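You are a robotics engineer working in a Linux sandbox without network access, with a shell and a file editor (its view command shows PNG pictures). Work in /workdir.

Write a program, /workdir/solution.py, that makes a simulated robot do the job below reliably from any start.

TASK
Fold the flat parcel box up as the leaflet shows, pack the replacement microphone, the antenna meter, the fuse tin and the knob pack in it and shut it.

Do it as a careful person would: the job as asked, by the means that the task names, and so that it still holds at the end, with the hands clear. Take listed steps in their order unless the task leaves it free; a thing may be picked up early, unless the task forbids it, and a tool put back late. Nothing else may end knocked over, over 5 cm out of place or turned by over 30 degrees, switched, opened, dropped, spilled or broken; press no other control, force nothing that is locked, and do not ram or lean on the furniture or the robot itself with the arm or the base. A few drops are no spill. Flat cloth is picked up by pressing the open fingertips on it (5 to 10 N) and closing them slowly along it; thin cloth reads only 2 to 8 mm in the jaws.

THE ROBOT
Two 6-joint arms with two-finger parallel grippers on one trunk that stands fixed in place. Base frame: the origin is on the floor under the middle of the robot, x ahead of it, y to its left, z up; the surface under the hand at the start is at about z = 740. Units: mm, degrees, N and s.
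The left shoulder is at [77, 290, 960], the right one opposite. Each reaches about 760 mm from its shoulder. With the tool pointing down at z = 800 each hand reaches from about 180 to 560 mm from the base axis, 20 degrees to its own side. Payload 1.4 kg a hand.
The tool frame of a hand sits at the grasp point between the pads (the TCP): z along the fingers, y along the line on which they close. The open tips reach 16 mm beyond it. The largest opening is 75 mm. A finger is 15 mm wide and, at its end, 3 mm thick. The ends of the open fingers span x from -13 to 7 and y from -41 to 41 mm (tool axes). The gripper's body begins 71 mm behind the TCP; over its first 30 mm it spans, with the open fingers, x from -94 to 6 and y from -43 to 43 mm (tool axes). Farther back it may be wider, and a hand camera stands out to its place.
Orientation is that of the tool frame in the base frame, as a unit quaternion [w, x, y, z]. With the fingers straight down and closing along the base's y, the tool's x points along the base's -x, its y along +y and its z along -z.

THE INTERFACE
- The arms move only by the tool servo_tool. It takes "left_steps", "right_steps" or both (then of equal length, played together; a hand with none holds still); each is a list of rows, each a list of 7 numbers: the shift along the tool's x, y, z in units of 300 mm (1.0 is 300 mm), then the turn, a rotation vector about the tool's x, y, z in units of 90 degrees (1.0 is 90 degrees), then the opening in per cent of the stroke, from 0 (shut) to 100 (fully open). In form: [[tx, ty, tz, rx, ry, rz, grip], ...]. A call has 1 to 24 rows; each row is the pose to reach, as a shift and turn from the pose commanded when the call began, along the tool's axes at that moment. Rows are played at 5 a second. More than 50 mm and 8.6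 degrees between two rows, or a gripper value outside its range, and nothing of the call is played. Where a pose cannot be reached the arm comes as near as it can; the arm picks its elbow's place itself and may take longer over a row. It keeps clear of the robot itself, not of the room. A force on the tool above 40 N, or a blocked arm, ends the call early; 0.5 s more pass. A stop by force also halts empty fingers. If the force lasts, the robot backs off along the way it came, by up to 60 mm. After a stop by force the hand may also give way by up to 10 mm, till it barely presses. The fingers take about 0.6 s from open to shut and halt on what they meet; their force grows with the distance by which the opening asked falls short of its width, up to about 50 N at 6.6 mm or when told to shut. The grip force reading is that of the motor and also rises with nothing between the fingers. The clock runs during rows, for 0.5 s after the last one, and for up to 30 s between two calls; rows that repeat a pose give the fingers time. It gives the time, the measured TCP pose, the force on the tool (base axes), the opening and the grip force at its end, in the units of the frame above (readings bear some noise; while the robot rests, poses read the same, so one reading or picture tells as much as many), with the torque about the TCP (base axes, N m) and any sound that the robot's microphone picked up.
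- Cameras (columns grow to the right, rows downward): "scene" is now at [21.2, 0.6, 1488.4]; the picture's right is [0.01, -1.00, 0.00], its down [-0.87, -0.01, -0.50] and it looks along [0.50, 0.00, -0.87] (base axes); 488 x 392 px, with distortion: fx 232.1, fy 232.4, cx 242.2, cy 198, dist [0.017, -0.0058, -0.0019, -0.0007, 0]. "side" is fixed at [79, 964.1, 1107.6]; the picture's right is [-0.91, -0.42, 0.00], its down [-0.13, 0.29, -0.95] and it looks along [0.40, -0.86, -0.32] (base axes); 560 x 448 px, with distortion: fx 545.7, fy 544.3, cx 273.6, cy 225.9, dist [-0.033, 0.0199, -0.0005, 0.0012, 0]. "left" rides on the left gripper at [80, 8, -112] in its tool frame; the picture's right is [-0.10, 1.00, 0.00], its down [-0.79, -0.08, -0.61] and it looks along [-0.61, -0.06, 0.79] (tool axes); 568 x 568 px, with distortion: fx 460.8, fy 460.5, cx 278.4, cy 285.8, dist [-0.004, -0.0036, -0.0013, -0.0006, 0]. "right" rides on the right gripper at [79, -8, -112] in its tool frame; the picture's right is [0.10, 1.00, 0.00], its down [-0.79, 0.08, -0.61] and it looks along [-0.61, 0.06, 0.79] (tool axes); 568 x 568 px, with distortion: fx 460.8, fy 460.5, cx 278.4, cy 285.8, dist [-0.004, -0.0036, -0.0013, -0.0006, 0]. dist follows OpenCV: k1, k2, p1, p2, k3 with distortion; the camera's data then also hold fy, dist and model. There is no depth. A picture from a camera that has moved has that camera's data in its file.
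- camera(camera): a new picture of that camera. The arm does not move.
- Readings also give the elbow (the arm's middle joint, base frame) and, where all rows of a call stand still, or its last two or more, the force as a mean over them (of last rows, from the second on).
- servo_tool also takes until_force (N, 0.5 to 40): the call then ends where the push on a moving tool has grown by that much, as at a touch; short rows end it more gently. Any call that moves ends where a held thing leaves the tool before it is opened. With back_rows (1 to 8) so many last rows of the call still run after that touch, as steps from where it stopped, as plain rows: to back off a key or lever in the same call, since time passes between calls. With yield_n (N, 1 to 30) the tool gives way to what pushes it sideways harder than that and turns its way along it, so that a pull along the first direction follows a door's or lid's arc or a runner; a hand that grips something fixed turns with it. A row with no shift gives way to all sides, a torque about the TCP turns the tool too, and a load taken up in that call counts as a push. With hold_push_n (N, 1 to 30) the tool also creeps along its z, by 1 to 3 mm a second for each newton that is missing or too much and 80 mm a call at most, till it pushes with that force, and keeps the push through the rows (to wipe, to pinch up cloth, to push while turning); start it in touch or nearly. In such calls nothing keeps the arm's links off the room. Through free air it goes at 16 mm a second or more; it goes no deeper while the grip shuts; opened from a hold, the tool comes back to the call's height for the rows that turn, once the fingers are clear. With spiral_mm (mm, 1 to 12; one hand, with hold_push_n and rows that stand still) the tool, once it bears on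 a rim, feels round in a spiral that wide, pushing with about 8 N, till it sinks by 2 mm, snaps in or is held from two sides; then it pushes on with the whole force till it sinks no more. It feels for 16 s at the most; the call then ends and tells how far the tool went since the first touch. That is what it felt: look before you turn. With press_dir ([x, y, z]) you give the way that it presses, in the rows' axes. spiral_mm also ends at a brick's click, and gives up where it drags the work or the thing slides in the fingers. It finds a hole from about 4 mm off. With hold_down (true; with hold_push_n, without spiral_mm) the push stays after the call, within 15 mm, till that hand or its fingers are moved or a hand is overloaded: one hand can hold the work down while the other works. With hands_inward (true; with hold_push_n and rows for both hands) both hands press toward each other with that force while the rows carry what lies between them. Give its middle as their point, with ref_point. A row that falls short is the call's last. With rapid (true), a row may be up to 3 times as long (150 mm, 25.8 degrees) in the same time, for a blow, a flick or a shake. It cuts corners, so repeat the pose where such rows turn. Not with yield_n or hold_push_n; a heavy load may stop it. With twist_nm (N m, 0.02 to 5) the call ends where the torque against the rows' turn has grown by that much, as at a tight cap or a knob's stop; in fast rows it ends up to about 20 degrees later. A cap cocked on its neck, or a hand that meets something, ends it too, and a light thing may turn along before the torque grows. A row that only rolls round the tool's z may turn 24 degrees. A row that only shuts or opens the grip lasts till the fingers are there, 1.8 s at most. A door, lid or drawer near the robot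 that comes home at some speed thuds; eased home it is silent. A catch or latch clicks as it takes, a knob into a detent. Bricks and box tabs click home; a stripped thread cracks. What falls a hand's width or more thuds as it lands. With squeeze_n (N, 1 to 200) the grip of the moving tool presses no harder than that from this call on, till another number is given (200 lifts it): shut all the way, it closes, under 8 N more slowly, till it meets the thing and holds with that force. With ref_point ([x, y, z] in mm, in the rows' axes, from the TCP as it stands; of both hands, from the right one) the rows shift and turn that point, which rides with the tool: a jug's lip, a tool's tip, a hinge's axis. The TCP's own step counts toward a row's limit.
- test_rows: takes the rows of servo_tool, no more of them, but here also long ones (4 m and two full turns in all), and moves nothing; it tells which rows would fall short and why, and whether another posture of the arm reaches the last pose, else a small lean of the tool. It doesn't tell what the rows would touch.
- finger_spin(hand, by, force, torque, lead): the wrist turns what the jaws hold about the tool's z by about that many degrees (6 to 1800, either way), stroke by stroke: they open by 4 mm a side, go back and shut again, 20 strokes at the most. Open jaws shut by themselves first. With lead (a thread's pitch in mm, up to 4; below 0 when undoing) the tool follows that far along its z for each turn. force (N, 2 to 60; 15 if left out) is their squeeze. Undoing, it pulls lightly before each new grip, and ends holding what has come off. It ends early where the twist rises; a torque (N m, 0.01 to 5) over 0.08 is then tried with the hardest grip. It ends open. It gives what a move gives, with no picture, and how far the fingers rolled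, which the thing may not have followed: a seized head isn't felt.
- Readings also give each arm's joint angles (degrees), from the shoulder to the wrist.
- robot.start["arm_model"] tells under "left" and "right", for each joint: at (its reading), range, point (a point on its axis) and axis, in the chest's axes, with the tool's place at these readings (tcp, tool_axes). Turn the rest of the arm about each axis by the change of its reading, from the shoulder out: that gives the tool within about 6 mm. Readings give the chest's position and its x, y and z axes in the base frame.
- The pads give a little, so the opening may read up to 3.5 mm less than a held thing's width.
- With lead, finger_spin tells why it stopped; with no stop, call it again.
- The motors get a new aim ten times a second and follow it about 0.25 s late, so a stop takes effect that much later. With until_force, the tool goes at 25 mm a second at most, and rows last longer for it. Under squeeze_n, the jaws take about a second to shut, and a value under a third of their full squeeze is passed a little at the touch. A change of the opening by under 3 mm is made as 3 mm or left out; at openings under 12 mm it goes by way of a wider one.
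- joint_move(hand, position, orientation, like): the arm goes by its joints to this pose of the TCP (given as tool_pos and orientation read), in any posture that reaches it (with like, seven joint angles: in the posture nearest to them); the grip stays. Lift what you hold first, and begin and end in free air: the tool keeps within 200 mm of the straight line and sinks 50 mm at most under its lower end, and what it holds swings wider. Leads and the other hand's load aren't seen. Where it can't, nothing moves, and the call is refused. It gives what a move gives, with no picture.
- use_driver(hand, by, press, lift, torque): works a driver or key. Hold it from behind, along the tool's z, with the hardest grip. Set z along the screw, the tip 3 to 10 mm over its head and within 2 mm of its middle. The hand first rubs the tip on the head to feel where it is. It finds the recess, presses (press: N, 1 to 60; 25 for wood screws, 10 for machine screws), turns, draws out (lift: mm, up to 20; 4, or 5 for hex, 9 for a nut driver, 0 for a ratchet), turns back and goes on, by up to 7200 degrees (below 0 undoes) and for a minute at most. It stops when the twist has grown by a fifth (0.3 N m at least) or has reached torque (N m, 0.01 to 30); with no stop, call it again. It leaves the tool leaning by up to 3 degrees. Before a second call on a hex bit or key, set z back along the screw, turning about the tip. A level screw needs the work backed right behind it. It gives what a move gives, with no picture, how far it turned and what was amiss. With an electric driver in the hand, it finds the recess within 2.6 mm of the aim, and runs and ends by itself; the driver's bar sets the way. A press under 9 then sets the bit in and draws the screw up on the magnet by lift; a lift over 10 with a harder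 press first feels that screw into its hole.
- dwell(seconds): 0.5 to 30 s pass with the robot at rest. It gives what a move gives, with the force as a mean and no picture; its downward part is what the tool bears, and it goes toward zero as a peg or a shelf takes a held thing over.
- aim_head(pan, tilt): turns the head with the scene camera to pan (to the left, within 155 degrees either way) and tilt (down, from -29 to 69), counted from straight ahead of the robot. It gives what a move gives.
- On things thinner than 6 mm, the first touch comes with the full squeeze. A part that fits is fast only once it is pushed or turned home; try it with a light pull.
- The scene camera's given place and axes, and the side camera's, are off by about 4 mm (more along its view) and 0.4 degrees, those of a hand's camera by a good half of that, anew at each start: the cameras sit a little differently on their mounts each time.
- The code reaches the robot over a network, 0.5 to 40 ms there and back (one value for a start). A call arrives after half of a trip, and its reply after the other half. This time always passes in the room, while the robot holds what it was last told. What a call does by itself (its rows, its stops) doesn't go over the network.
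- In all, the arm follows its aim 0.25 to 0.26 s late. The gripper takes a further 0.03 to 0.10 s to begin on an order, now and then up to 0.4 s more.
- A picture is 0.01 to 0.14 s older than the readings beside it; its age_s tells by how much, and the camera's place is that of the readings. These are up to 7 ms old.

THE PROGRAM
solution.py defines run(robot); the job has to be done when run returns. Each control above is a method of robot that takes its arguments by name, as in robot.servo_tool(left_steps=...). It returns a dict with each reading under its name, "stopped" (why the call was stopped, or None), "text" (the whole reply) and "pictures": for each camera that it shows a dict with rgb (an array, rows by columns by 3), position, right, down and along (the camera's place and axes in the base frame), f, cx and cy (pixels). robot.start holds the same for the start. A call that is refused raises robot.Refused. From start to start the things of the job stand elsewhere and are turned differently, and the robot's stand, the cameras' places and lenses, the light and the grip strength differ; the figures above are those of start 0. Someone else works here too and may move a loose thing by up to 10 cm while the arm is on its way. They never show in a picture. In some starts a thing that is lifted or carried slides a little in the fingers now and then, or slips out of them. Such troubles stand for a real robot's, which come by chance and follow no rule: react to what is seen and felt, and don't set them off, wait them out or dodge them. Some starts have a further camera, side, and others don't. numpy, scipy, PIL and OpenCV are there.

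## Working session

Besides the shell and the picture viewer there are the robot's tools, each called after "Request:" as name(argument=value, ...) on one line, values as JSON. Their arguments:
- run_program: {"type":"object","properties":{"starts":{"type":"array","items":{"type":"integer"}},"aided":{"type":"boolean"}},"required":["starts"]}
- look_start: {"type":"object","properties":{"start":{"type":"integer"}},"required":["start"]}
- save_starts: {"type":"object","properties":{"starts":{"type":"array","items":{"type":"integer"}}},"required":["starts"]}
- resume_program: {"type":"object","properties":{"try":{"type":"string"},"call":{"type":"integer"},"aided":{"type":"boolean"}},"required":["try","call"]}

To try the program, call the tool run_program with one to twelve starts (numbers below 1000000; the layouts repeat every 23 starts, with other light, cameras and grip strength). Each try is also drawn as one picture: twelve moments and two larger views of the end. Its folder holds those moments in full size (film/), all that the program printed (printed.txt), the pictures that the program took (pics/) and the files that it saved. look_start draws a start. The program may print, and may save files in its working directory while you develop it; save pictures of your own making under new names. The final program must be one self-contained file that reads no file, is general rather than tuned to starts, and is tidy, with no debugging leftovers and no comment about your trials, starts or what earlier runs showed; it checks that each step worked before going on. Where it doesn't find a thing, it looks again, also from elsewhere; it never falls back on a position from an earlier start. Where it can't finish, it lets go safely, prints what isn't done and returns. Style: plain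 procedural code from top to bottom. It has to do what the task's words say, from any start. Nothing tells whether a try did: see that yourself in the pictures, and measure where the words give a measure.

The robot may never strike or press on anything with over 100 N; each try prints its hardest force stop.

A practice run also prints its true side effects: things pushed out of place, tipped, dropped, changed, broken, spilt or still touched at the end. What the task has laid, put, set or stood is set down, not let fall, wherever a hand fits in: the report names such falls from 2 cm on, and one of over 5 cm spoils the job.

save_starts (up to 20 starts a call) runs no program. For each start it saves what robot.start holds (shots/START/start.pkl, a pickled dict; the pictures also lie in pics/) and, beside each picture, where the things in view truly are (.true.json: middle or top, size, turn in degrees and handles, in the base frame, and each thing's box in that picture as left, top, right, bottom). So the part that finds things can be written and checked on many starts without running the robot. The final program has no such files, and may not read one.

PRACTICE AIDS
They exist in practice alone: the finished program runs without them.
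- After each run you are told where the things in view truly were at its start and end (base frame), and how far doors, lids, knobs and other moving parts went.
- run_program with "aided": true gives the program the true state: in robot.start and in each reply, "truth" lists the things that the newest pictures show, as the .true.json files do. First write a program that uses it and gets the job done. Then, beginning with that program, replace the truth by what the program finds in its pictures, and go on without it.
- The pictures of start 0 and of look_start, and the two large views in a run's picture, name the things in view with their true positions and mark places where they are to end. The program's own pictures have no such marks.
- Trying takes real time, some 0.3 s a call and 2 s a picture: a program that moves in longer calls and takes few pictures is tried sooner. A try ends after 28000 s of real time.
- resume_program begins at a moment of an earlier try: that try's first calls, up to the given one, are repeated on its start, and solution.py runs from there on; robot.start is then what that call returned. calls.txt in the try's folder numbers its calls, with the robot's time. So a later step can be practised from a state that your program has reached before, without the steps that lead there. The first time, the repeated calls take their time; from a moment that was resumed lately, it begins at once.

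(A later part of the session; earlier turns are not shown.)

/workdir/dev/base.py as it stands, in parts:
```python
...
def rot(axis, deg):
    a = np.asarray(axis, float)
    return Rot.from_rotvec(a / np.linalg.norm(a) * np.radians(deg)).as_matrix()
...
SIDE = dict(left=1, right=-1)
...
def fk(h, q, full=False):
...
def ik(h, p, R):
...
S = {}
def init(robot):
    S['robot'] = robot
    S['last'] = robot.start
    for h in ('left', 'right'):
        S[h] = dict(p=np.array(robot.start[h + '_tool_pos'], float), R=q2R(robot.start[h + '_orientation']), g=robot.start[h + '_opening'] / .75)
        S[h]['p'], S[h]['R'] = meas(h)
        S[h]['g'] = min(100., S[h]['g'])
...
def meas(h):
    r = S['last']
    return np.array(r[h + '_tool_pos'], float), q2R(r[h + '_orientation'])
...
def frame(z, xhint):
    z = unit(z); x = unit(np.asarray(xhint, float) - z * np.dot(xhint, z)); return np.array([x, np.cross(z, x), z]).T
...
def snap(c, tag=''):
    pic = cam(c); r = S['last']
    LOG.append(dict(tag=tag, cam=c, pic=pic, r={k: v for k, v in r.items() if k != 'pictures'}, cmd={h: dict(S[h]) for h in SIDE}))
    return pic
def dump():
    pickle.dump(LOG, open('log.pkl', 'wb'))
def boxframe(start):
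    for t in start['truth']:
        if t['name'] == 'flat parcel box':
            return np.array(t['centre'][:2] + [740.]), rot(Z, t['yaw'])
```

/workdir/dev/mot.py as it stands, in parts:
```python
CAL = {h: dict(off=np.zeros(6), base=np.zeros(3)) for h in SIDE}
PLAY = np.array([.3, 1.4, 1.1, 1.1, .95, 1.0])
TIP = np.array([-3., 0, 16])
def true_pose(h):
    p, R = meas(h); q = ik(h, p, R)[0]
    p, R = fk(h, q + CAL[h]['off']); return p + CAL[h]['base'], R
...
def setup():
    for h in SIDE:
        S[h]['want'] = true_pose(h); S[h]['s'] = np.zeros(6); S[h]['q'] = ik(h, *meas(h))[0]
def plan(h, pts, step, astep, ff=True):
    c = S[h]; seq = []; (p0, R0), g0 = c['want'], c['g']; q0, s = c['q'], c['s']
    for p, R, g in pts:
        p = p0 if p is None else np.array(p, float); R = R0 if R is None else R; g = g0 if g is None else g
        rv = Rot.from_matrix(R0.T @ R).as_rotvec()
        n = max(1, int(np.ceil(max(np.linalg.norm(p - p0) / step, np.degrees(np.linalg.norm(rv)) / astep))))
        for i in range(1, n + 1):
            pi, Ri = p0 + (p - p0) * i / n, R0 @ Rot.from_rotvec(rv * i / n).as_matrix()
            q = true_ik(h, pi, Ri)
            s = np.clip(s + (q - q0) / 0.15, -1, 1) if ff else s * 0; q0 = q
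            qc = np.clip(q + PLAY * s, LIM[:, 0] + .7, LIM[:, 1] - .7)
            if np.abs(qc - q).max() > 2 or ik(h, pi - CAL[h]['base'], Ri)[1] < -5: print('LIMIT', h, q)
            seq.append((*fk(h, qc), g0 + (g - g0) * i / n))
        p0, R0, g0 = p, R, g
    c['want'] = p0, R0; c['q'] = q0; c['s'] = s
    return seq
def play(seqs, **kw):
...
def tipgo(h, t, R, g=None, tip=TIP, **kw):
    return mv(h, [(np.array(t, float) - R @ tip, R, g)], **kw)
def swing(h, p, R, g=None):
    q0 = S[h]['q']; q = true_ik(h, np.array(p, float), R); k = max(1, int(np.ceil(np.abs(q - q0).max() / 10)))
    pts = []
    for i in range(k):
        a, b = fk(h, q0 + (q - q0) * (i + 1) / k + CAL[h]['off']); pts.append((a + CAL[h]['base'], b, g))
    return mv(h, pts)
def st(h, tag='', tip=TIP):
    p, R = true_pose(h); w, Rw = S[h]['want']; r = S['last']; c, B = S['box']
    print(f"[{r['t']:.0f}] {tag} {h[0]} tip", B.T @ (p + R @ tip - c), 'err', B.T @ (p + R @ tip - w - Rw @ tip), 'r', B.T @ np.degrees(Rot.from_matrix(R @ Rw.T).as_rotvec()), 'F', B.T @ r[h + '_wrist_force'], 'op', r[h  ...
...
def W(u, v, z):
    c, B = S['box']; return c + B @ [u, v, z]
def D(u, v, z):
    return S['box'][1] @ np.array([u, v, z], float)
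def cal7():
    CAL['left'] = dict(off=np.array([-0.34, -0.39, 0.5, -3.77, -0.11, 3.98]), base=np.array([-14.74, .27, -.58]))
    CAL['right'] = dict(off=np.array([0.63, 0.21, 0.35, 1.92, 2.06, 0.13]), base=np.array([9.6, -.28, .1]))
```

View /workdir/v/a.png

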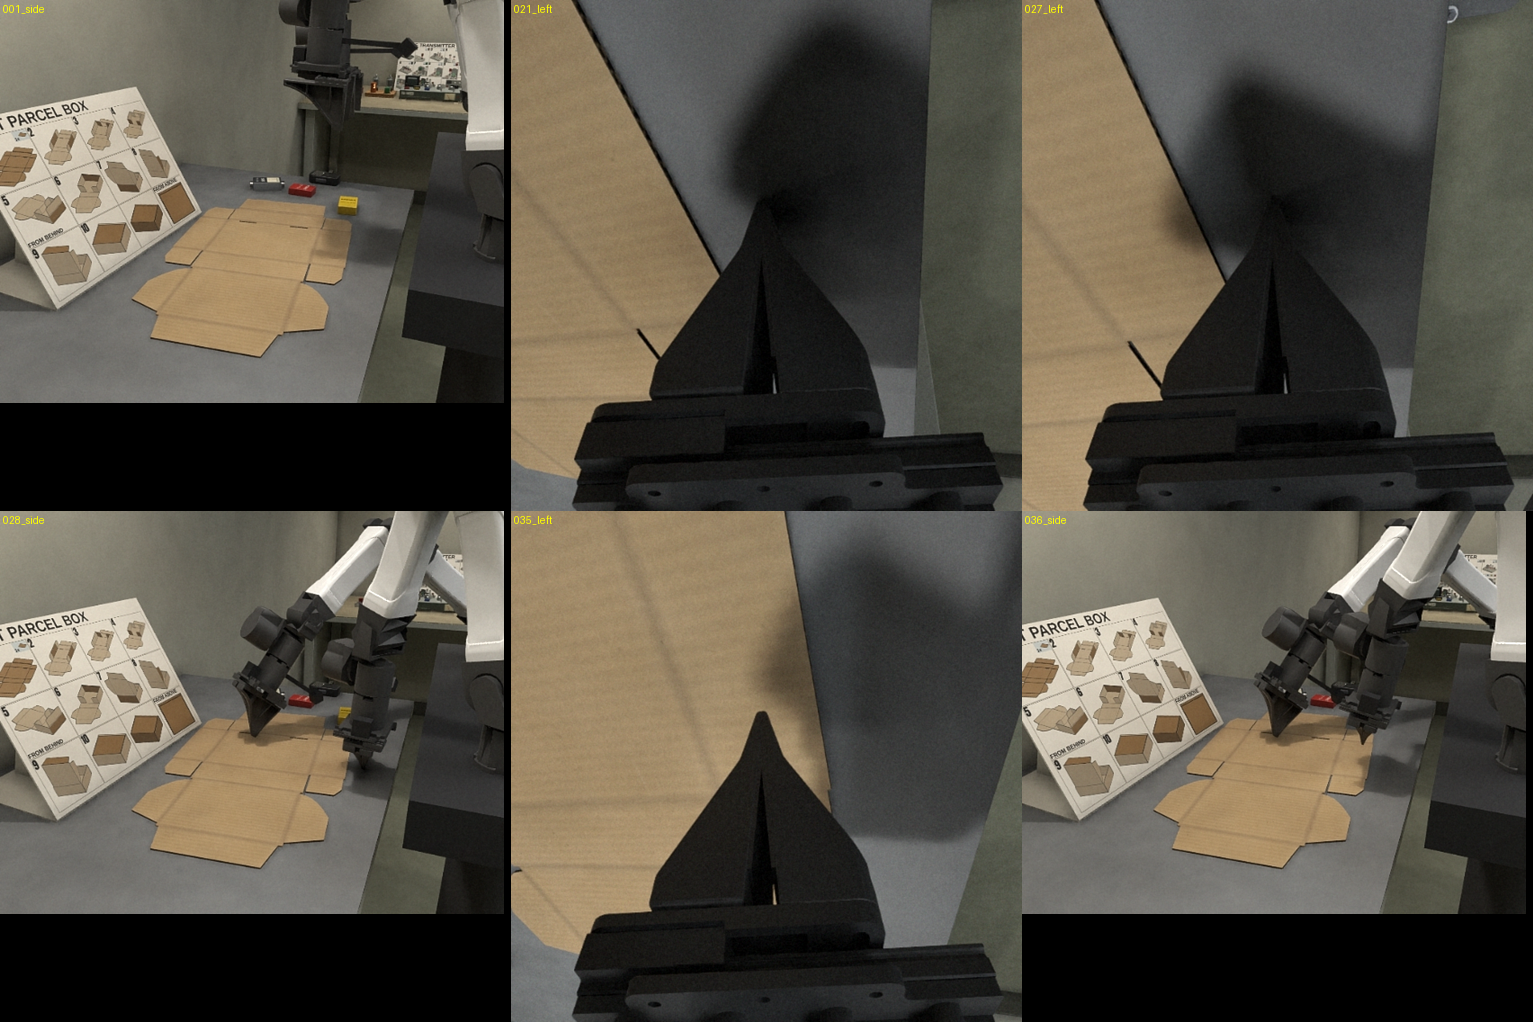

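```bash
cd /workdir; cat > dev/e5.py <<'E'
def run(robot):
    init(robot); setup()
    out = []
    def cmd(qs, n=1, hold=0):
        play({h: [(*fk(h, cur[h] + (qs[h] - cur[h]) * (i + 1) / n), 100) for i in range(n)] + [(*fk(h, qs[h]), 100)] * hold for h in SIDE})
        cur.update(qs); r = S['last']
        out.append({h: (qs[h], ik(h, *meas(h))[0], r[h + '_wrist_force'], r[h + '_moment'], n, hold, r['t']) for h in SIDE})
    cur = {h: ik(h, *meas(h))[0] for h in SIDE}
    cmd(dict(cur))
    for q0 in (np.array([15, 30, 105, 45, 90, 0.]), np.array([20, 50, 70, 35, 90, 0.])):
        cmd({h: q0 for h in SIDE}, 12)
        sg = np.array([1, 1, -1, 1, 1, 1.])
        for d in (1, 2, 3, 4, 5, 4, 3, 2, 1.5, 1, .5, 0, -1, -2):
            cmd({h: q0 + d * sg for h in SIDE})
        for k in range(3): cmd(dict(cur), 1, 8)
        for n in (2, 4, 10):
            for d in (6, -6): cmd({h: q0 + d * sg for h in SIDE}, n); cmd(dict(cur), 1, 2)
    pickle.dump(out, open('log.pkl', 'wb'))
E
cat dev/base.py dev/mot.py dev/e5.py > solution.py
```

```text
(no output)
```

Request:
run_program(starts=[7,12])

```text
start 7: the program ran to its end; ended at 75 s after 61 calls; force stops 0; side effects: none; picture: runs/008_start7/film.png
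truly, at the start (base frame, mm): flat parcel box middle [440.0, 136.0, 741.0], turned 7.0 degrees; replacement microphone middle [419.0, -250.0, 752.0], turned -96.0 degrees; flat parcel box inside top [440.0, 138.0, 743.0], turned 7.0 degrees; antenna meter middle [541.0, -155.0, 751.0], turned 112.0 degrees; fuse tin middle [448.0, -146.0, 749.0], turned 87.0 degrees; knob pack middle [325.0, -83.0, 750.0], turned -172.0 degrees; flat parcel box left side middle [314.0, 121.0, 741.0], turned to 0.0 degrees (shut 90.0, open 0.0); flat parcel box left front ear middle [326.0, 17.0, 741.0], turned to -0.0 degrees (shut 90.0, open 0.0); flat parcel box left back ear middle [302.0, 226.0, 741.0], turned to 0.0 degrees (shut 90.0, open 0.0); flat parcel box inner wall middle [461.0, -40.0, 741.0], turned to -0.0 degrees (shut 90.0, open 0.0); flat parcel box front wall middle [453.0, 27.0, 741.0], turned to -0.0 degrees (shut 90.0, open 0.0); flat parcel box back wall middle [427.0, 245.0, 741.0], turned to -0.0 degrees (shut 90.0, open 0.0); flat parcel box wall top middle [457.0, -7.0, 741.0], turned to -0.0 degrees (shut 90.0, open 0.0); flat parcel box left lid wing middle [300.0, 339.0, 741.0], turned to 0.0 degrees (shut 90.0, open 0.0); flat parcel box right side middle [566.0, 151.0, 741.0], turned to -0.0 degrees (shut 90.0, open 0.0); flat parcel box lid middle [415.0, 349.0, 741.0], turned to 0.0 degrees (shut 90.0, open 0.0)
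truly, at the end (base frame, mm): flat parcel box middle [440.0, 136.0, 741.0], turned 7.0 degrees; replacement microphone middle [419.0, -250.0, 752.0], turned -96.0 degrees; flat parcel box inside top [440.0, 138.0, 743.0], turned 7.0 degrees; antenna meter middle [541.0, -155.0, 751.0], turned 112.0 degrees; fuse tin middle [448.0, -146.0, 749.0], turned 87.0 degrees; knob pack middle [325.0, -83.0, 750.0], turned -172.0 degrees; flat parcel box right side middle [566.0, 151.0, 741.0], turned to -0.0 degrees (shut 90.0, open 0.0); flat parcel box right back ear middle [554.0, 255.0, 741.0], turned to 0.0 degrees (shut 90.0, open 0.0); flat parcel box right front ear middle [579.0, 47.0, 741.0], turned to -0.0 degrees (shut 90.0, open 0.0); flat parcel box inner wall middle [461.0, -40.0, 741.0], turned to -0.0 degrees (shut 90.0, open 0.0); box leaflet middle [720.0, 267.0, 873.0], turned -93.0 degrees; flat parcel box back wall middle [427.0, 245.0, 741.0], turned to -0.0 degrees (shut 90.0, open 0.0); flat parcel box front wall middle [453.0, 27.0, 741.0], turned to -0.0 degrees (shut 90.0, open 0.0); flat parcel box wall top middle [457.0, -7.0, 741.0], turned to -0.0 degrees (shut 90.0, open 0.0); flat parcel box right lid wing middle [529.0, 366.0, 741.0], turned to 0.0 degrees (shut 90.0, open 0.0); flat parcel box lid middle [415.0, 349.0, 741.0], turned to 0.0 degrees (shut 90.0, open 0.0)
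truly, parts that move: flat parcel box left side turns from 90 (shut) to 0 (open) degrees: 0 at the start, 0 to 0 on the way, 0 at the end; flat parcel box left front ear turns from 90 (shut) to 0 (open) degrees: -0 at the start, -0 to -0 on the way, -0 at the end; flat parcel box left back ear turns from 90 (shut) to 0 (open) degrees: 0 at the start, 0 to 0 on the way, 0 at the end; flat parcel box inner wall turns from 90 (shut) to 0 (open) degrees: -0 at the start, -0 to -0 on the way, -0 at the end; flat parcel box front wall turns from 90 (shut) to 0 (open) degrees: -0 at the start, -0 to -0 on the way, -0 at the end; flat parcel box back wall turns from 90 (shut) to 0 (open) degrees: -0 at the start, -0 to -0 on the way, -0 at the end; flat parcel box wall top turns from 90 (shut) to 0 (open) degrees: -0 at the start, -0 to -0 on the way, -0 at the end; flat parcel box left lid wing turns from 90 (shut) to 0 (open) degrees: 0 at the start, 0 to 0 on the way, 0 at the end

start 12: the program ran to its end; ended at 77 s after 61 calls; force stops 0; side effects: none; picture: runs/008_start12/film.png
truly, at the start (base frame, mm): flat parcel box middle [361.0, 144.0, 741.0], turned 7.0 degrees; replacement microphone middle [268.0, -166.0, 752.0], turned -169.0 degrees; flat parcel box inside top [361.0, 146.0, 743.0], turned 7.0 degrees; antenna meter middle [364.0, -201.0, 751.0], turned 177.0 degrees; fuse tin middle [603.0, -184.0, 749.0], turned 133.0 degrees; knob pack middle [491.0, -189.0, 750.0], turned 86.0 degrees; flat parcel box front wall middle [376.0, 35.0, 741.0], turned to -0.0 degrees (shut 90.0, open 0.0); flat parcel box left side middle [235.0, 128.0, 741.0], turned to 0.0 degrees (shut 90.0, open 0.0); flat parcel box left front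 ear middle [249.0, 24.0, 741.0], turned to -0.0 degrees (shut 90.0, open 0.0); flat parcel box wall top middle [380.0, 2.0, 741.0], turned to -0.0 degrees (shut 90.0, open 0.0); flat parcel box inner wall middle [384.0, -31.0, 741.0], turned to -0.0 degrees (shut 90.0, open 0.0); flat parcel box back wall middle [347.0, 253.0, 741.0], turned to -0.0 degrees (shut 90.0, open 0.0); flat parcel box left back ear middle [222.0, 232.0, 741.0], turned to 0.0 degrees (shut 90.0, open 0.0); flat parcel box right side middle [488.0, 161.0, 741.0], turned to -0.0 degrees (shut 90.0, open 0.0); flat parcel box right front ear middle [501.0, 57.0, 741.0], turned to -0.0 degrees (shut 90.0, open 0.0); flat parcel box right back ear middle [474.0, 265.0, 741.0], turned to 0.0 degrees (shut 90.0, open 0.0)
truly, at the end (base frame, mm): flat parcel box middle [361.0, 144.0, 741.0], turned 7.0 degrees; replacement microphone middle [268.0, -166.0, 752.0], turned -169.0 degrees; flat parcel box inside top [361.0, 146.0, 743.0], turned 7.0 degrees; antenna meter middle [364.0, -201.0, 751.0], turned 177.0 degrees; fuse tin middle [603.0, -184.0, 749.0], turned 133.0 degrees; knob pack middle [491.0, -189.0, 750.0], turned 86.0 degrees; flat parcel box right side middle [488.0, 161.0, 741.0], turned to -0.0 degrees (shut 90.0, open 0.0); box leaflet middle [698.0, 158.0, 873.0], turned -88.0 degrees; flat parcel box right front ear middle [501.0, 57.0, 741.0], turned to -0.0 degrees (shut 90.0, open 0.0); flat parcel box right back ear middle [474.0, 265.0, 741.0], turned to 0.0 degrees (shut 90.0, open 0.0); flat parcel box inner wall middle [384.0, -31.0, 741.0], turned to -0.0 degrees (shut 90.0, open 0.0); flat parcel box front wall middle [376.0, 35.0, 741.0], turned to -0.0 degrees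 (shut 90.0, open 0.0); flat parcel box back wall middle [347.0, 253.0, 741.0], turned to -0.0 degrees (shut 90.0, open 0.0); flat parcel box right lid wing middle [448.0, 375.0, 741.0], turned to 0.0 degrees (shut 90.0, open 0.0); flat parcel box wall top middle [380.0, 2.0, 741.0], turned to -0.0 degrees (shut 90.0, open 0.0); flat parcel box lid middle [334.0, 357.0, 741.0], turned to 0.0 degrees (shut 90.0, open 0.0)
truly, parts that move: flat parcel box front wall turns from 90 (shut) to 0 (open) degrees: -0 at the start, -0 to -0 on the way, -0 at the end; flat parcel box left side turns from 90 (shut) to 0 (open) degrees: 0 at the start, 0 to 0 on the way, 0 at the end; flat parcel box left front ear turns from 90 (shut) to 0 (open) degrees: -0 at the start, -0 to -0 on the way, -0 at the end; flat parcel box wall top turns from 90 (shut) to 0 (open) degrees: -0 at the start, -0 to -0 on the way, -0 at the end; flat parcel box inner wall turns from 90 (shut) to 0 (open) degrees: -0 at the start, -0 to -0 on the way, -0 at the end; flat parcel box back wall turns from 90 (shut) to 0 (open) degrees: -0 at the start, -0 to -0 on the way, -0 at the end; flat parcel box left back ear turns from 90 (shut) to 0 (open) degrees: 0 at the start, 0 to 0 on the way, 0 at the end; flat parcel box right side turns from 90 (shut) to 0 (open) degrees: -0 at the start, -0 to -0 on the way, -0 at the end
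```

```bash
cd /workdir; python3 - <<'E'
exec(open('dev/base.py').read())
import glob
np.set_printoptions(precision=2)
fs=sorted(glob.glob('runs/*/log.pkl'))[-2:]
O=pickle.load(open(fs[0],'rb'));print(fs)
for o in O[:32]:
    qc,q,F,M,n,hold,t=o['left']; print(n,hold,qc[1].round(1),q-qc,o['right'][1]-o['right'][0])
for f in fs:
  O=pickle.load(open(f,'rb'))
  for h in SIDE:
    E=[];T=[]
    for o in O:
        qc,q,F,M,n,hold,t=o[h];p,R,P,A=fk(h,q,True)
        T.append([(np.cross(p-P[j],F)/1000+M)@A[j] for j in range(6)]);E.append(np.radians(q-qc))
    E=np.array(E);T=np.array(T)
    k=[np.polyfit(E[:,j],T[:,j],1) for j in range(6)]
    print(h,'kp',np.array(k)[:,0],'off',np.array(k)[:,1],'res',np.array([np.std(T[:,j]-np.polyval(k[j],E[:,j])) for j in range(6)]))
    for i in (6,15,36,45): print('    ',np.degrees(E[i]))
E
```

```text
['runs/008_start12/log.pkl', 'runs/008_start7/log.pkl']
1 0 21.8 [-0.06 -0.    0.    0.   -0.   -0.06] [-0.07 -0.01  0.01 -0.05 -0.1  -0.07]
12 0 30.0 [-0.   -0.96 -1.13  1.5  -0.03  1.22] [ 0.64 -1.05 -0.86  1.38 -0.5   1.51]
1 0 31.0 [-0.67 -1.16 -0.24  0.18 -0.85 -0.38] [-0.14 -1.23  0.13 -0.03 -1.1  -0.07]
1 0 32.0 [-0.59 -1.14  0.87 -0.51 -0.8  -0.64] [-0.53 -1.    0.98 -0.74 -0.8  -0.69]
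1 0 33.0 [-0.54 -1.2   1.01 -0.59 -0.94 -0.68] [-0.46 -1.35  1.17 -1.17 -0.84 -0.94]
1 0 34.0 [-0.54 -1.19  0.97 -0.63 -0.98 -0.87] [-0.45 -1.11  0.91 -0.99 -0.92 -0.9 ]
1 0 35.0 [-0.56 -1.1   0.84 -0.58 -0.83 -0.71] [-0.47 -1.37  1.32 -1.4  -0.93 -1.11]
1 0 34.0 [ 0.14 -0.23 -0.02  0.39  0.18  0.21] [ 0.23 -0.38  0.26 -0.21  0.16  0.06]
1 0 33.0 [ 0.45  0.76 -0.72  0.75  0.81  0.85] [ 0.34  0.58 -0.52  0.46  0.63  0.84]
1 0 32.0 [ 0.37  1.59 -0.7   0.8   1.07  0.97] [ 0.56  1.53 -0.85  0.87  0.86  0.82]
1 0 31.5 [ 0.62  1.6  -0.6   0.6   0.99  0.86] [ 0.62  1.99 -1.12  1.17  0.8   1.08]
1 0 31.0 [ 0.61  1.67 -0.71  0.55  0.91  0.93] [ 0.55  1.65 -0.78  0.84  0.65  0.76]
1 0 30.5 [ 0.38  1.73 -0.73  0.67  0.79  0.93] [ 0.62  1.56 -0.38  0.61  0.77  0.92]
1 0 30.0 [ 0.67  1.8  -0.8   0.66  1.03  0.98] [ 0.65  1.68 -0.69  0.65  0.92  0.85]
1 0 29.0 [ 0.5   1.98 -1.09  1.01  0.89  0.79] [ 0.7   1.5  -0.59  0.77  0.91  1.11]
1 0 28.0 [ 0.35  1.75 -0.85  0.76  0.89  0.88] [ 0.62  1.44 -0.49  0.59  1.01  1.15]
1 8 28.0 [ 0.3   1.66 -0.73  0.59  0.67  0.71] [ 0.57  1.48 -0.5   0.53  0.67  0.87]
1 8 28.0 [ 0.27  1.63 -0.69  0.57  0.67  0.68] [ 0.54  1.44 -0.46  0.53  0.67  0.84]
1 8 28.0 [ 0.24  1.61 -0.65  0.56  0.67  0.77] [ 0.51  1.43 -0.45  0.53  0.67  0.81]
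2 0 36.0 [-0.27 -1.61  1.88 -1.89 -1.69 -1.57] [-0.33 -1.56  1.71 -2.31 -1.91 -1.77]
1 2 36.0 [-0.12 -1.5   1.45 -0.68 -0.64 -0.42] [-0.21 -1.53  1.5  -1.19 -0.63 -0.76]
2 0 24.0 [ 0.27  1.21 -0.61  1.1   1.69  1.29] [ 0.28  1.24 -0.56  1.36  1.68  1.39]
1 2 24.0 [ 0.33  1.31 -0.73  0.76  0.88  0.69] [ 0.26  1.23 -0.52  0.64  0.76  0.62]
4 0 36.0 [-0.27 -1.35  1.37 -1.34 -1.41 -1.33] [-0.56 -1.29  1.29 -1.99 -1.59 -1.88]
1 2 36.0 [-0.27 -1.35  1.26 -0.65 -0.63 -0.57] [-0.53 -1.28  1.21 -1.23 -0.83 -1.09]
4 0 24.0 [ 0.26  1.38 -0.7   1.35  1.8   1.6 ] [ 0.38  1.3  -0.6   1.34  1.68  1.27]
1 2 24.0 [ 0.29  1.39 -0.68  0.63  1.    0.76] [ 0.38  1.32 -0.57  0.71  0.88  0.62]
10 0 36.0 [-0.42 -1.36  1.26 -0.88 -1.03 -0.87] [-0.38 -1.33  1.28 -1.3  -1.06 -0.95]
1 2 36.0 [-0.44 -1.3   1.11 -0.56 -0.62 -0.51] [-0.33 -1.09  0.91 -0.83 -0.68 -0.76]
10 0 24.0 [ 0.51  1.68 -0.92  0.91  1.23  1.07] [ 0.46  1.59 -0.9   1.1   0.99  0.91]
1 2 24.0 [ 0.48  1.54 -0.46  0.37  1.    0.72] [ 0.43  1.21 -0.28  0.4   0.66  0.69]
12 0 50.0 [-0.43 -1.68  1.34  0.88 -0.76 -0.77] [-0.43 -1.3   0.83  0.87 -0.9  -0.99]
left kp [ 15.58 -14.87  67.36 -58.68  -1.03   3.22] off [-0.01  0.1  -0.24  0.03 -0.01 -0.  ] res [0.22 0.28 0.49 0.54 0.1  0.04]
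     [-0.56 -1.1   0.84 -0.58 -0.83 -0.71]
     [ 0.35  1.75 -0.85  0.76  0.89  0.88]
     [-0.4  -1.67  0.77 -0.63 -0.71 -0.68]
     [ 0.38  2.28 -0.96  0.97  0.79  0.71]
right kp [ 11.9  -12.88  67.3  -47.39  -1.02   3.05] off [ 0.03  0.11 -0.26 -0.03 -0.02  0.  ] res [0.18 0.28 0.38 0.46 0.08 0.04]
     [-0.47 -1.37  1.32 -1.4  -0.93 -1.11]
     [ 0.62  1.44 -0.49  0.59  1.01  1.15]
     [-0.43 -1.79  1.71 -1.29 -0.95 -1.02]
     [ 0.49  2.02 -0.63  0.92  0.92  0.68]
left kp [ 18.27 -17.93  70.78 -44.66   0.16   2.99] off [ 0.01  0.14 -0.35 -0.03 -0.01  0.  ] res [0.26 0.31 0.44 0.5  0.11 0.04]
     [-0.49 -1.4   1.33 -1.27 -0.97 -0.78]
     [ 0.46  1.28 -0.4   0.78  1.    0.87]
     [-0.41 -1.92  1.89 -1.57 -0.99 -1.  ]
     [ 0.38  1.92 -0.54  1.04  0.88  0.69]
right kp [ 17.8  -18.55  70.08 -47.99  -0.26   3.27] off [-0.03  0.14 -0.13  0.03 -0.   -0.01] res [0.24 0.29 0.38 0.47 0.1  0.04]
     [-0.32 -1.37  1.37 -1.22 -0.99 -0.83]
     [ 0.53  1.6  -0.75  0.95  1.22  0.94]
     [-0.35 -1.69  1.5  -1.28 -0.96 -0.69]
     [ 0.33  2.35 -1.16  1.35  0.82  0.54]
```

```bash
cd /workdir; python3 - <<'E'
s=open('dev/mot.py').read()
s=s.replace("PLAY = np.array([.3, 1.4, 1.1, 1.1, .95, 1.0])","PLAY = np.array([.42, 1.5, 1.0, .9, .85, .85]); BIAS = np.array([0, -.1, .25, -.1, 0, 0]) * [1, 1, -1, -1, 1, 1]")
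s=s.replace("qc = np.clip(q + PLAY * s,","qc = np.clip(q + PLAY * s + BIAS + c['trim'],")
s=s.replace("S[h]['want'] = true_pose(h); S[h]['s'] = np.zeros(6); S[h]['q'] = ik(h, *meas(h))[0]\ndef plan","S[h]['want'] = true_pose(h); S[h]['s'] = np.zeros(6); S[h]['q'] = ik(h, *meas(h))[0]; S[h]['trim'] = np.zeros(6)\ndef plan")
s=s.replace("np.abs(qc - q).max() > 2 or","np.abs(qc - q).max() > 3.5 or")
open('dev/mot.py','w').write(s)
E
cat > dev/e6.py <<'E'
def run(robot):
    init(robot); cal7(); setup(); S['box'] = boxframe(robot.start)
    snap('side')
    h = 'left'
    def Rw(roll): return rot(D(0, 1, 0), roll) @ frame(-Z, D(0, 1, 0))
    R = Rw(-2.3); print('y tool', S['box'][1].T @ R[:, 1])
    inner = lambda op: np.array([-3, op / 2 + 1.5, 16])
    swing(h, W(-125, 0, 70), R, 100); st(h, 'swing', inner(75))
    for z in (25, 10, 6, 4, 2, 0, -2):
        tipgo(h, W(-86, 0, z), R, tip=inner(75), step=8, hold=1); st(h, z, inner(75))
    snap('left'); snap('side')
    for op in (70, 66, 62):
        tipgo(h, W(-86, 0, -2), R, op / .75, tip=inner(op), step=8, hold=3, squeeze_n=8); st(h, op, inner(S['last']['left_opening']))
    snap('left'); snap('side')
    for roll in (3, 8, 15, 25):
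        tipgo(h, W(-86, 0, -2), Rw(roll), 55 / .75, tip=inner(68), astep=2.5, hold=1); st(h, roll, inner(S['last']['left_opening']))
    snap('left'); snap('side')
E
cat dev/base.py dev/mot.py dev/e6.py > solution.py
```

```text
(no output)
```

Request:
run_program(starts=[7], aided=true)

```text
start 7: the program ran to its end; ended at 21 s after 22 calls; force stops 0; side effects: pz box is still touched; pz box left side is still touched; picture: runs/009_start7/film.png
truly, at the start (base frame, mm): flat parcel box middle [440.0, 136.0, 741.0], turned 7.0 degrees; replacement microphone middle [419.0, -250.0, 752.0], turned -96.0 degrees; flat parcel box inside top [440.0, 138.0, 743.0], turned 7.0 degrees; antenna meter middle [541.0, -155.0, 751.0], turned 112.0 degrees; fuse tin middle [448.0, -146.0, 749.0], turned 87.0 degrees; knob pack middle [325.0, -83.0, 750.0], turned -172.0 degrees; flat parcel box left side middle [314.0, 121.0, 741.0], turned to 0.0 degrees (shut 90.0, open 0.0); flat parcel box left front ear middle [326.0, 17.0, 741.0], turned to -0.0 degrees (shut 90.0, open 0.0); flat parcel box left back ear middle [302.0, 226.0, 741.0], turned to 0.0 degrees (shut 90.0, open 0.0); flat parcel box inner wall middle [461.0, -40.0, 741.0], turned to -0.0 degrees (shut 90.0, open 0.0); flat parcel box front wall middle [453.0, 27.0, 741.0], turned to -0.0 degrees (shut 90.0, open 0.0); flat parcel box back wall middle [427.0, 245.0, 741.0], turned to -0.0 degrees (shut 90.0, open 0.0); flat parcel box wall top middle [457.0, -7.0, 741.0], turned to -0.0 degrees (shut 90.0, open 0.0); flat parcel box left lid wing middle [300.0, 339.0, 741.0], turned to 0.0 degrees (shut 90.0, open 0.0); flat parcel box right side middle [566.0, 151.0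, 741.0], turned to -0.0 degrees (shut 90.0, open 0.0); flat parcel box lid middle [415.0, 349.0, 741.0], turned to 0.0 degrees (shut 90.0, open 0.0)
truly, at the end (base frame, mm): flat parcel box middle [444.0, 137.0, 741.0], turned 7.0 degrees; replacement microphone middle [419.0, -250.0, 752.0], turned -96.0 degrees; flat parcel box inside top [444.0, 138.0, 743.0], turned 7.0 degrees; antenna meter middle [541.0, -155.0, 751.0], turned 112.0 degrees; fuse tin middle [448.0, -146.0, 749.0], turned 87.0 degrees; knob pack middle [325.0, -83.0, 750.0], turned -172.0 degrees; flat parcel box left side middle [318.0, 121.0, 742.0], turned to 0.3 degrees (shut 90.0, open 0.0); flat parcel box left back ear middle [305.0, 226.0, 742.0], turned to 0.0 degrees (shut 90.0, open 0.0); flat parcel box left front ear middle [331.0, 17.0, 742.0], turned to 0.0 degrees (shut 90.0, open 0.0); flat parcel box back wall middle [431.0, 246.0, 741.0], turned to 0.0 degrees (shut 90.0, open 0.0); flat parcel box front wall middle [457.0, 28.0, 742.0], turned to 0.0 degrees (shut 90.0, open 0.0); flat parcel box wall top middle [461.0, -6.0, 742.0], turned to 0.0 degrees (shut 90.0, open 0.0); flat parcel box inner wall middle [465.0, -39.0, 742.0], turned to 0.0 degrees (shut 90.0, open 0.0); flat parcel box left lid wing middle [303.0, 339.0, 742.0], turned to 0.0 degrees (shut 90.0, open 0.0); flat parcel box lid middle [418.0, 349.0, 742.0], turned to -0.0 degrees (shut 90.0, open 0.0); flat parcel box right side middle [570.0, 152.0, 741.0], turned to -0.0 degrees (shut 90.0, open 0.0)
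truly, parts that move: flat parcel box left side turns from 90 (shut) to 0 (open) degrees: 0 at the start, 0 to 0.3 on the way, 0.3 at the end; flat parcel box left front ear turns from 90 (shut) to 0 (open) degrees: -0 at the start, -0 to -0 on the way, 0 at the end; flat parcel box left back ear turns from 90 (shut) to 0 (open) degrees: 0 at the start, 0 to 0 on the way, 0 at the end; flat parcel box inner wall turns from 90 (shut) to 0 (open) degrees: -0 at the start, -0 to -0 on the way, 0 at the end; flat parcel box front wall turns from 90 (shut) to 0 (open) degrees: -0 at the start, -0 to -0 on the way, 0 at the end; flat parcel box back wall turns from 90 (shut) to 0 (open) degrees: -0 at the start, -0 to -0 on the way, 0 at the end; flat parcel box wall top turns from 90 (shut) to 0 (open) degrees: -0 at the start, -0 to -0 on the way, 0 at the end; flat parcel box left lid wing turns from 90 (shut) to 0 (open) degrees: 0 at the start, 0 to 0 on the way, 0 at the end
y tool [1. 0. 0.]
[4] swing l tip [-87.9   1.8  54. ] err [-2.5  4.8 -1.6] r [0.9 0.5 1.1] F [0.7 0.2 1.9] op 74.9 0.1  box [0, 0, 0] 7 0
[5] 25 l tip [-86.8   2.4  24.1] err [-0.8  2.4 -0.9] r [ 0.6  0.1 -0.2] F [ 0.3 -0.4  1.5] op 74.9 0.2  box [0, 0, 0] 7 0
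[6] 10 l tip [-86.5   2.5   8. ] err [-0.5  2.5 -2. ] r [ 0.6  0.1 -0.2] F [-0.2 -0.5  1.5] op 74.9 0.0  box [0, 0, 0] 7 0
[7] 6 l tip [-86.5   2.2   4.6] err [-0.5  2.2 -1.4] r [ 0.6 -0.  -0.2] F [ 0.1 -0.3  2. ] op 74.9 0.1  box [0, 0, 0] 7 0
[8] 4 l tip [-86.3   2.2   2.7] err [-0.3  2.2 -1.3] r [ 0.6  0.1 -0.2] F [ 1.  -0.4  1.7] op 74.9 0.1  box [0, 0, 0] 7 0
[9] 2 l tip [-86.1   2.    2.3] err [-0.1  2.   0.3] r [ 0.6 -0.1 -0.2] F [-1.1 -0.7  5.8] op 74.9 0.0  box [0, 0, 0] 7 0
[10] 0 l tip [-86.2   2.    2.3] err [-0.2  2.   2.3] r [ 0.6 -0.1 -0.2] F [-0.3 -1.5  6.7] op 74.9 0.1  box [0, 0, 0] 7 0
[11] -2 l tip [-86.2   2.    2.3] err [-0.2  2.   4.3] r [ 0.6 -0.1 -0.2] F [-0.  -1.2  9.9] op 74.9 0.1  box [0, 0, 0] 7 0
[12] 70 l tip [-88.6   1.9   1.9] err [-2.   1.9  3.9] r [ 0.8  0.3 -0.2] F [-5.   1.3  5.4] op 68.9 0.1  box [0, 0, 0] 7 0
[14] 66 l tip [-88.8   1.7   1.9] err [-2.8  1.7  3.9] r [ 1.   0.1 -0.2] F [-5.   1.7  3.4] op 66.1 0.9  box [0, 0, 0] 7 0
[15] 62 l tip [-91.1   1.8   1.7] err [-5.   1.8  3.7] r [ 1.2  0.5 -0.2] F [-5.2  0.2  5.5] op 61.9 0.0  box [2, 0, 0] 7 0
[17] 3 l tip [-95.    1.    1.7] err [-1.9  1.   3.3] r [0.6 0.4 0. ] F [-3.6  1.4  3.5] op 53.9 0.0  box [4, 1, 0] 7 0
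[18] 8 l tip [-95.4   1.7   2.1] err [-2.4  1.7  3.1] r [0.3 0.8 0.2] F [-3.8  2.2  3.7] op 53.9 0.4  box [4, 1, 0] 7 0
[19] 15 l tip [-94.4  -0.3   2.3] err [-1.6 -0.3  2.5] r [-0.   0.3  0.1] F [-3.4  1.5  2.3] op 53.9 0.1  box [4, 1, 0] 7 0
[21] 25 l tip [-94.4  -0.9   2.7] err [-2.  -0.9  1.8] r [ 0.1  0.5 -0. ] F [-3.9  2.2  1.6] op 53.9 0.1  box [4, 1, 0] 7 0
```

```bash
cd /workdir; P=runs/009_start7/pics; python3 - <<'E'
from PIL import Image
import glob
P='/workdir/runs/009_start7/pics/'
l=sorted(glob.glob(P+'*_left.png'))[1:];s=sorted(glob.glob(P+'*_side.png'))[2:]
o=Image.new('RGB',(568*3,400+426))
for i in range(3):
    o.paste(Image.open(l[i]).crop((0,50,568,450)),(568*i,0)); o.paste(Image.open(s[i]).crop((270,180,450,315)).resize((568,426),Image.LANCZOS),(568*i,400))
o.save('v/a.png')
E
```

```text
(no output)
```

View /workdir/v/a.png

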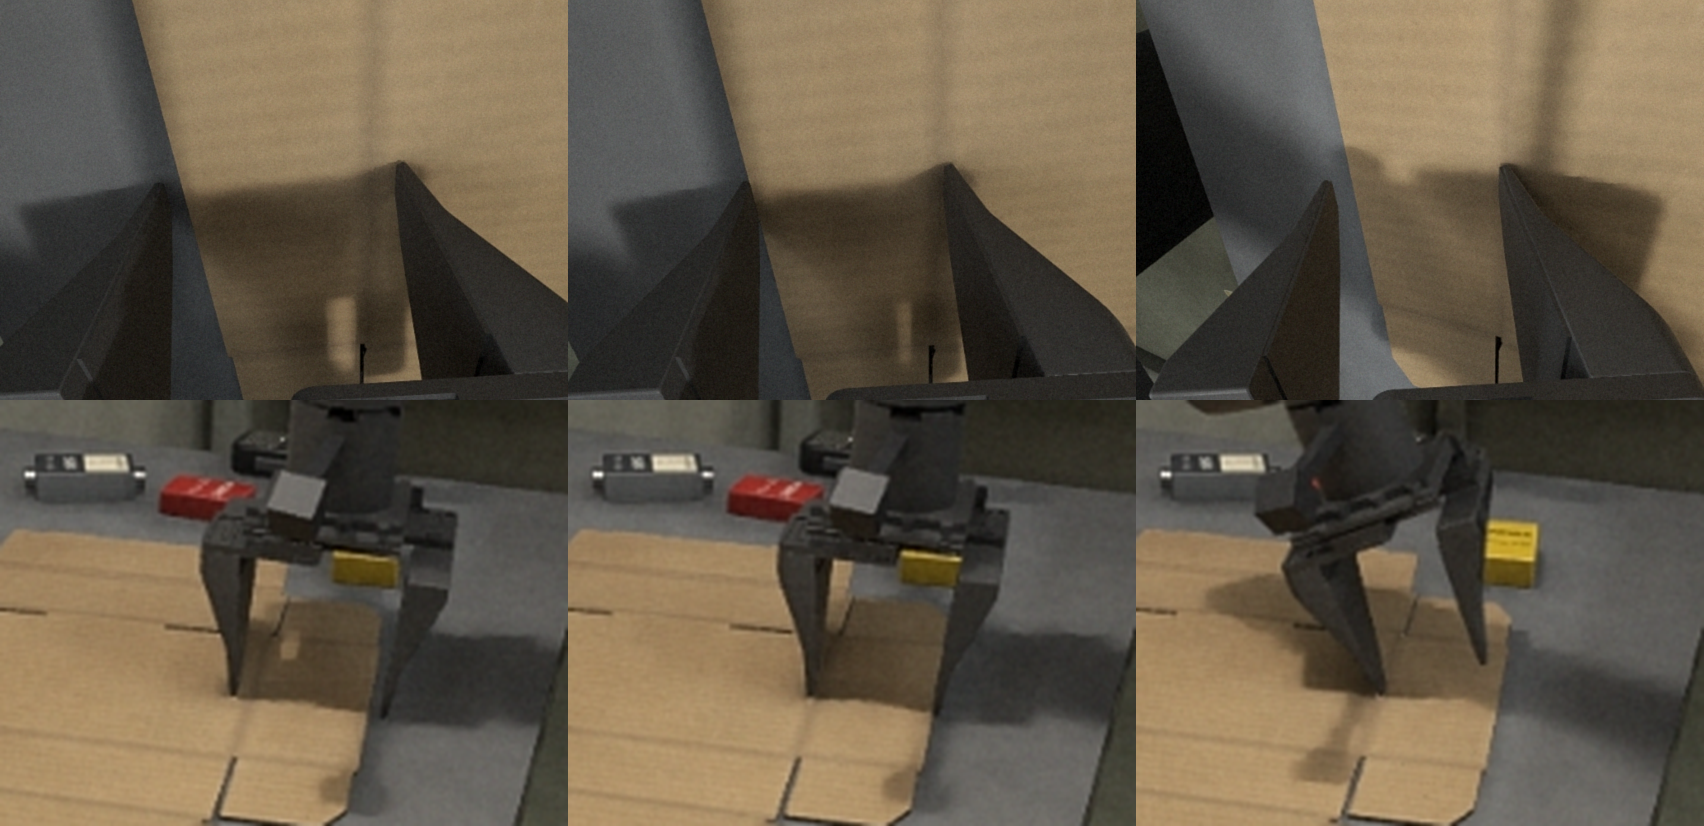

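```bash
cd /workdir; cat > dev/e7.py <<'E'
def run(robot):
    init(robot); cal7(); setup(); S['box'] = boxframe(robot.start)
    snap('side')
    Rr = frame([.4, .4, -.8], [-1, -1, 0])
    h = 'left'
    def Rw(roll): return rot(D(0, 1, 0), roll) @ frame(-Z, D(0, 1, 0))
    R = Rw(-15)
    swing(h, W(-170, 20, 70), R, 0)
    swing('right', W(40, -50, 80), Rr, 0)
    tipgo('right', W(40, -50, 15), Rr); tipgo('right', W(40, -50, -12), Rr, step=8); st('right')
    for z in (20, 5, 2, 0):
        tipgo(h, W(-168, 20, z), R, step=8, hold=1); st(h, z)
    for u in (-163, -158, -153, -148):
        tipgo(h, W(u, 20, 0), R, step=10, hold=1); st(h, u)
    for u, z in ((-148, 3), (-148, 7), (-148, 12), (-146, 20), (-140, 25), (-130, 25)):
        tipgo(h, W(u, 20, z), R, step=3); st(h, (u, z))
    snap('left'); snap('side')
    for a in (30, 60, 90, 110, 130, 150):
        def arc(a, r=45, o=5): return W(-96.5 - r * np.cos(np.radians(a)) - o * np.sin(np.radians(a)), 20, 1.5 + r * np.sin(np.radians(a)) - o * np.cos(np.radians(a)))
        def RR(a): return Rw(np.interp(a, [30, 90, 150], [-15, -15, 10]))
        for b in np.arange(max(a - 30, 30), a + 1, 10): tipgo(h, arc(b), RR(b), step=8)
        tipgo(h, arc(a), RR(a), hold=3); st(h, f'push {a}')
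        if a >= 60:
            for b in np.arange(a - 15, max(25, a - 76), -15): tipgo(h, arc(b), RR(b), step=12); st(h, f'  back {b}')
            robot.dwell(seconds=5); tipgo(h, arc(b), RR(b)); st(h, '  later')
            for b in np.arange(b, a, 15): tipgo(h, arc(b), RR(b), step=12)
    snap('side')
E
cat dev/base.py dev/mot.py dev/e7.py > solution.py
```

```text
(no output)
```

Request:
run_program(starts=[7], aided=true)

```text
start 7: the program ran to its end; ended at 105 s after 101 calls; force stops 0; side effects: pz box is still touched; picture: runs/010_start7/film.png
truly, at the start (base frame, mm): flat parcel box middle [440.0, 136.0, 741.0], turned 7.0 degrees; replacement microphone middle [419.0, -250.0, 752.0], turned -96.0 degrees; flat parcel box inside top [440.0, 138.0, 743.0], turned 7.0 degrees; antenna meter middle [541.0, -155.0, 751.0], turned 112.0 degrees; fuse tin middle [448.0, -146.0, 749.0], turned 87.0 degrees; knob pack middle [325.0, -83.0, 750.0], turned -172.0 degrees; flat parcel box left side middle [314.0, 121.0, 741.0], turned to 0.0 degrees (shut 90.0, open 0.0); flat parcel box left front ear middle [326.0, 17.0, 741.0], turned to -0.0 degrees (shut 90.0, open 0.0); flat parcel box left back ear middle [302.0, 226.0, 741.0], turned to 0.0 degrees (shut 90.0, open 0.0); flat parcel box inner wall middle [461.0, -40.0, 741.0], turned to -0.0 degrees (shut 90.0, open 0.0); flat parcel box front wall middle [453.0, 27.0, 741.0], turned to -0.0 degrees (shut 90.0, open 0.0); flat parcel box back wall middle [427.0, 245.0, 741.0], turned to -0.0 degrees (shut 90.0, open 0.0); flat parcel box wall top middle [457.0, -7.0, 741.0], turned to -0.0 degrees (shut 90.0, open 0.0); flat parcel box left lid wing middle [300.0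, 339.0, 741.0], turned to 0.0 degrees (shut 90.0, open 0.0); flat parcel box right side middle [566.0, 151.0, 741.0], turned to -0.0 degrees (shut 90.0, open 0.0); flat parcel box lid middle [415.0, 349.0, 741.0], turned to 0.0 degrees (shut 90.0, open 0.0)
truly, at the end (base frame, mm): flat parcel box middle [442.0, 138.0, 741.0], turned 7.0 degrees; replacement microphone middle [419.0, -250.0, 752.0], turned -96.0 degrees; flat parcel box inside top [442.0, 139.0, 743.0], turned 7.0 degrees; antenna meter middle [541.0, -155.0, 751.0], turned 112.0 degrees; fuse tin middle [448.0, -146.0, 749.0], turned 87.0 degrees; knob pack middle [325.0, -83.0, 750.0], turned -172.0 degrees; flat parcel box left side middle [316.0, 122.0, 741.0], turned to 0.0 degrees (shut 90.0, open 0.0); flat parcel box front wall middle [455.0, 29.0, 741.0], turned to 0.0 degrees (shut 90.0, open 0.0); flat parcel box left back ear middle [303.0, 227.0, 742.0], turned to 0.0 degrees (shut 90.0, open 0.0); flat parcel box wall top middle [459.0, -5.0, 742.0], turned to -0.0 degrees (shut 90.0, open 0.0); flat parcel box right front ear middle [581.0, 49.0, 742.0], turned to 0.0 degrees (shut 90.0, open 0.0); flat parcel box right side middle [568.0, 153.0, 741.0], turned to 0.0 degrees (shut 90.0, open 0.0); flat parcel box inner wall middle [463.0, -38.0, 742.0], turned to -0.0 degrees (shut 90.0, open 0.0); flat parcel box left front ear middle [329.0, 18.0, 741.0], turned to 0.0 degrees (shut 90.0, open 0.0); flat parcel box back wall middle [429.0, 247.0, 741.0], turned to 0.0 degrees (shut 90.0, open 0.0); flat parcel box right back ear middle [555.0, 257.0, 742.0], turned to 0.0 degrees (shut 90.0, open 0.0)
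truly, parts that move: flat parcel box left side turns from 90 (shut) to 0 (open) degrees: 0 at the start, 0 to 0 on the way, 0 at the end; flat parcel box left front ear turns from 90 (shut) to 0 (open) degrees: -0 at the start, -0 to -0 on the way, 0 at the end; flat parcel box left back ear turns from 90 (shut) to 0 (open) degrees: 0 at the start, 0 to 0 on the way, 0 at the end; flat parcel box inner wall turns from 90 (shut) to 0 (open) degrees: -0 at the start, -0 to -0 on the way, -0 at the end; flat parcel box front wall turns from 90 (shut) to 0 (open) degrees: -0 at the start, -0 to -0 on the way, 0 at the end; flat parcel box back wall turns from 90 (shut) to 0 (open) degrees: -0 at the start, -0 to -0 on the way, 0 at the end; flat parcel box wall top turns from 90 (shut) to 0 (open) degrees: -0 at the start, -0 to -0 on the way, -0 at the end; flat parcel box left lid wing turns from 90 (shut) to 0 (open) degrees: 0 at the start, 0 to 0 on the way, 0 at the end
 box [2, 1, 0] 7 0
NOTE None [('left hand out of reach, approached as far as the arm can', 'row 1 (row 1: the arm would meet the other arm; short by 11.0 mm and 4.0 degrees)')]
[92]   back 135 l tip [-135.2   17.3   26. ] err [0. 0. 0.] r [0. 0. 0.] F [-0.4  0.3 -1.7] op 0.0 40.8  box [2, 1, 0] 7 0
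NOTE None [('left hand out of reach, approached as far as the arm can', 'row 1 (row 1: the arm would meet the other arm; short by 10.0 mm and 4.0 degrees)')]
[93]   back 120 l tip [-135.2   17.3   26. ] err [0. 0. 0.] r [0. 0. 0.] F [ 0.2 -0.3 -1.9] op 0.0 41.4  box [2, 1, 0] 7 0
NOTE None [('left hand out of reach, approached as far as the arm can', 'row 1 (row 1: the arm would meet the other arm; short by 10.0 mm and 3.0 degrees)')]
[93]   back 105 l tip [-135.1   17.3   26.1] err [ 0. -0.  0.] r [0. 0. 0.] F [-0.2 -0.7 -1.2] op 0.0 40.4  box [2, 2, 0] 7 0
NOTE None [('left hand out of reach, approached as far as the arm can', 'row 1 (row 1: the arm would meet the other arm; short by 17.0 mm and 1.0 degrees)')]
[94]   back 90 l tip [-135.1   17.1   26.1] err [ 0. -0.  0.] r [0. 0. 0.] F [-0.3 -0.3 -2. ] op 0.0 40.6  box [2, 2, 0] 7 0
NOTE None [('left hand out of reach, approached as far as the arm can', 'row 1 (row 1: the arm would meet the other arm; short by 23.0 mm and 2.0 degrees)')]
[95]   back 75 l tip [-135.    17.1   26.1] err [0. 0. 0.] r [0. 0. 0.] F [ 0.5 -1.  -1.2] op 0.0 40.6  box [2, 2, 0] 7 0
NOTE None [('left hand out of reach, approached as far as the arm can', 'row 1 (row 1: the arm would meet the other arm; short by 41.0 mm and 2.0 degrees)')]
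[101]   later l tip [-134.7   16.9   26.4] err [-0.  0.  0.] r [0. 0. 0.] F [ 0.1  0.4 -2.1] op 0.0 40.9  box [2, 2, 0] 7 0
NOTE None [('left hand out of reach, approached as far as the arm can', 'row 1 (row 1: the arm would meet the other arm; short by 22.0 mm and 2.0 degrees)')]
NOTE None [('left hand out of reach, approached as far as the arm can', 'row 1 (row 1: the arm would meet the other arm; short by 17.0 mm and 1.0 degrees)')]
NOTE None [('left hand out of reach, approached as far as the arm can', 'row 1 (row 1: the arm would meet the other arm; short by 10.0 mm and 3.0 degrees)')]
NOTE None [('left hand out of reach, approached as far as the arm can', 'row 1 (row 1: the arm would meet the other arm; short by 11.0 mm and 4.0 degrees)')]
NOTE None [('left hand out of reach, approached as far as the arm can', 'row 1 (row 1: the arm would meet the other arm; short by 10.0 mm and 4.0 degrees)')]
```

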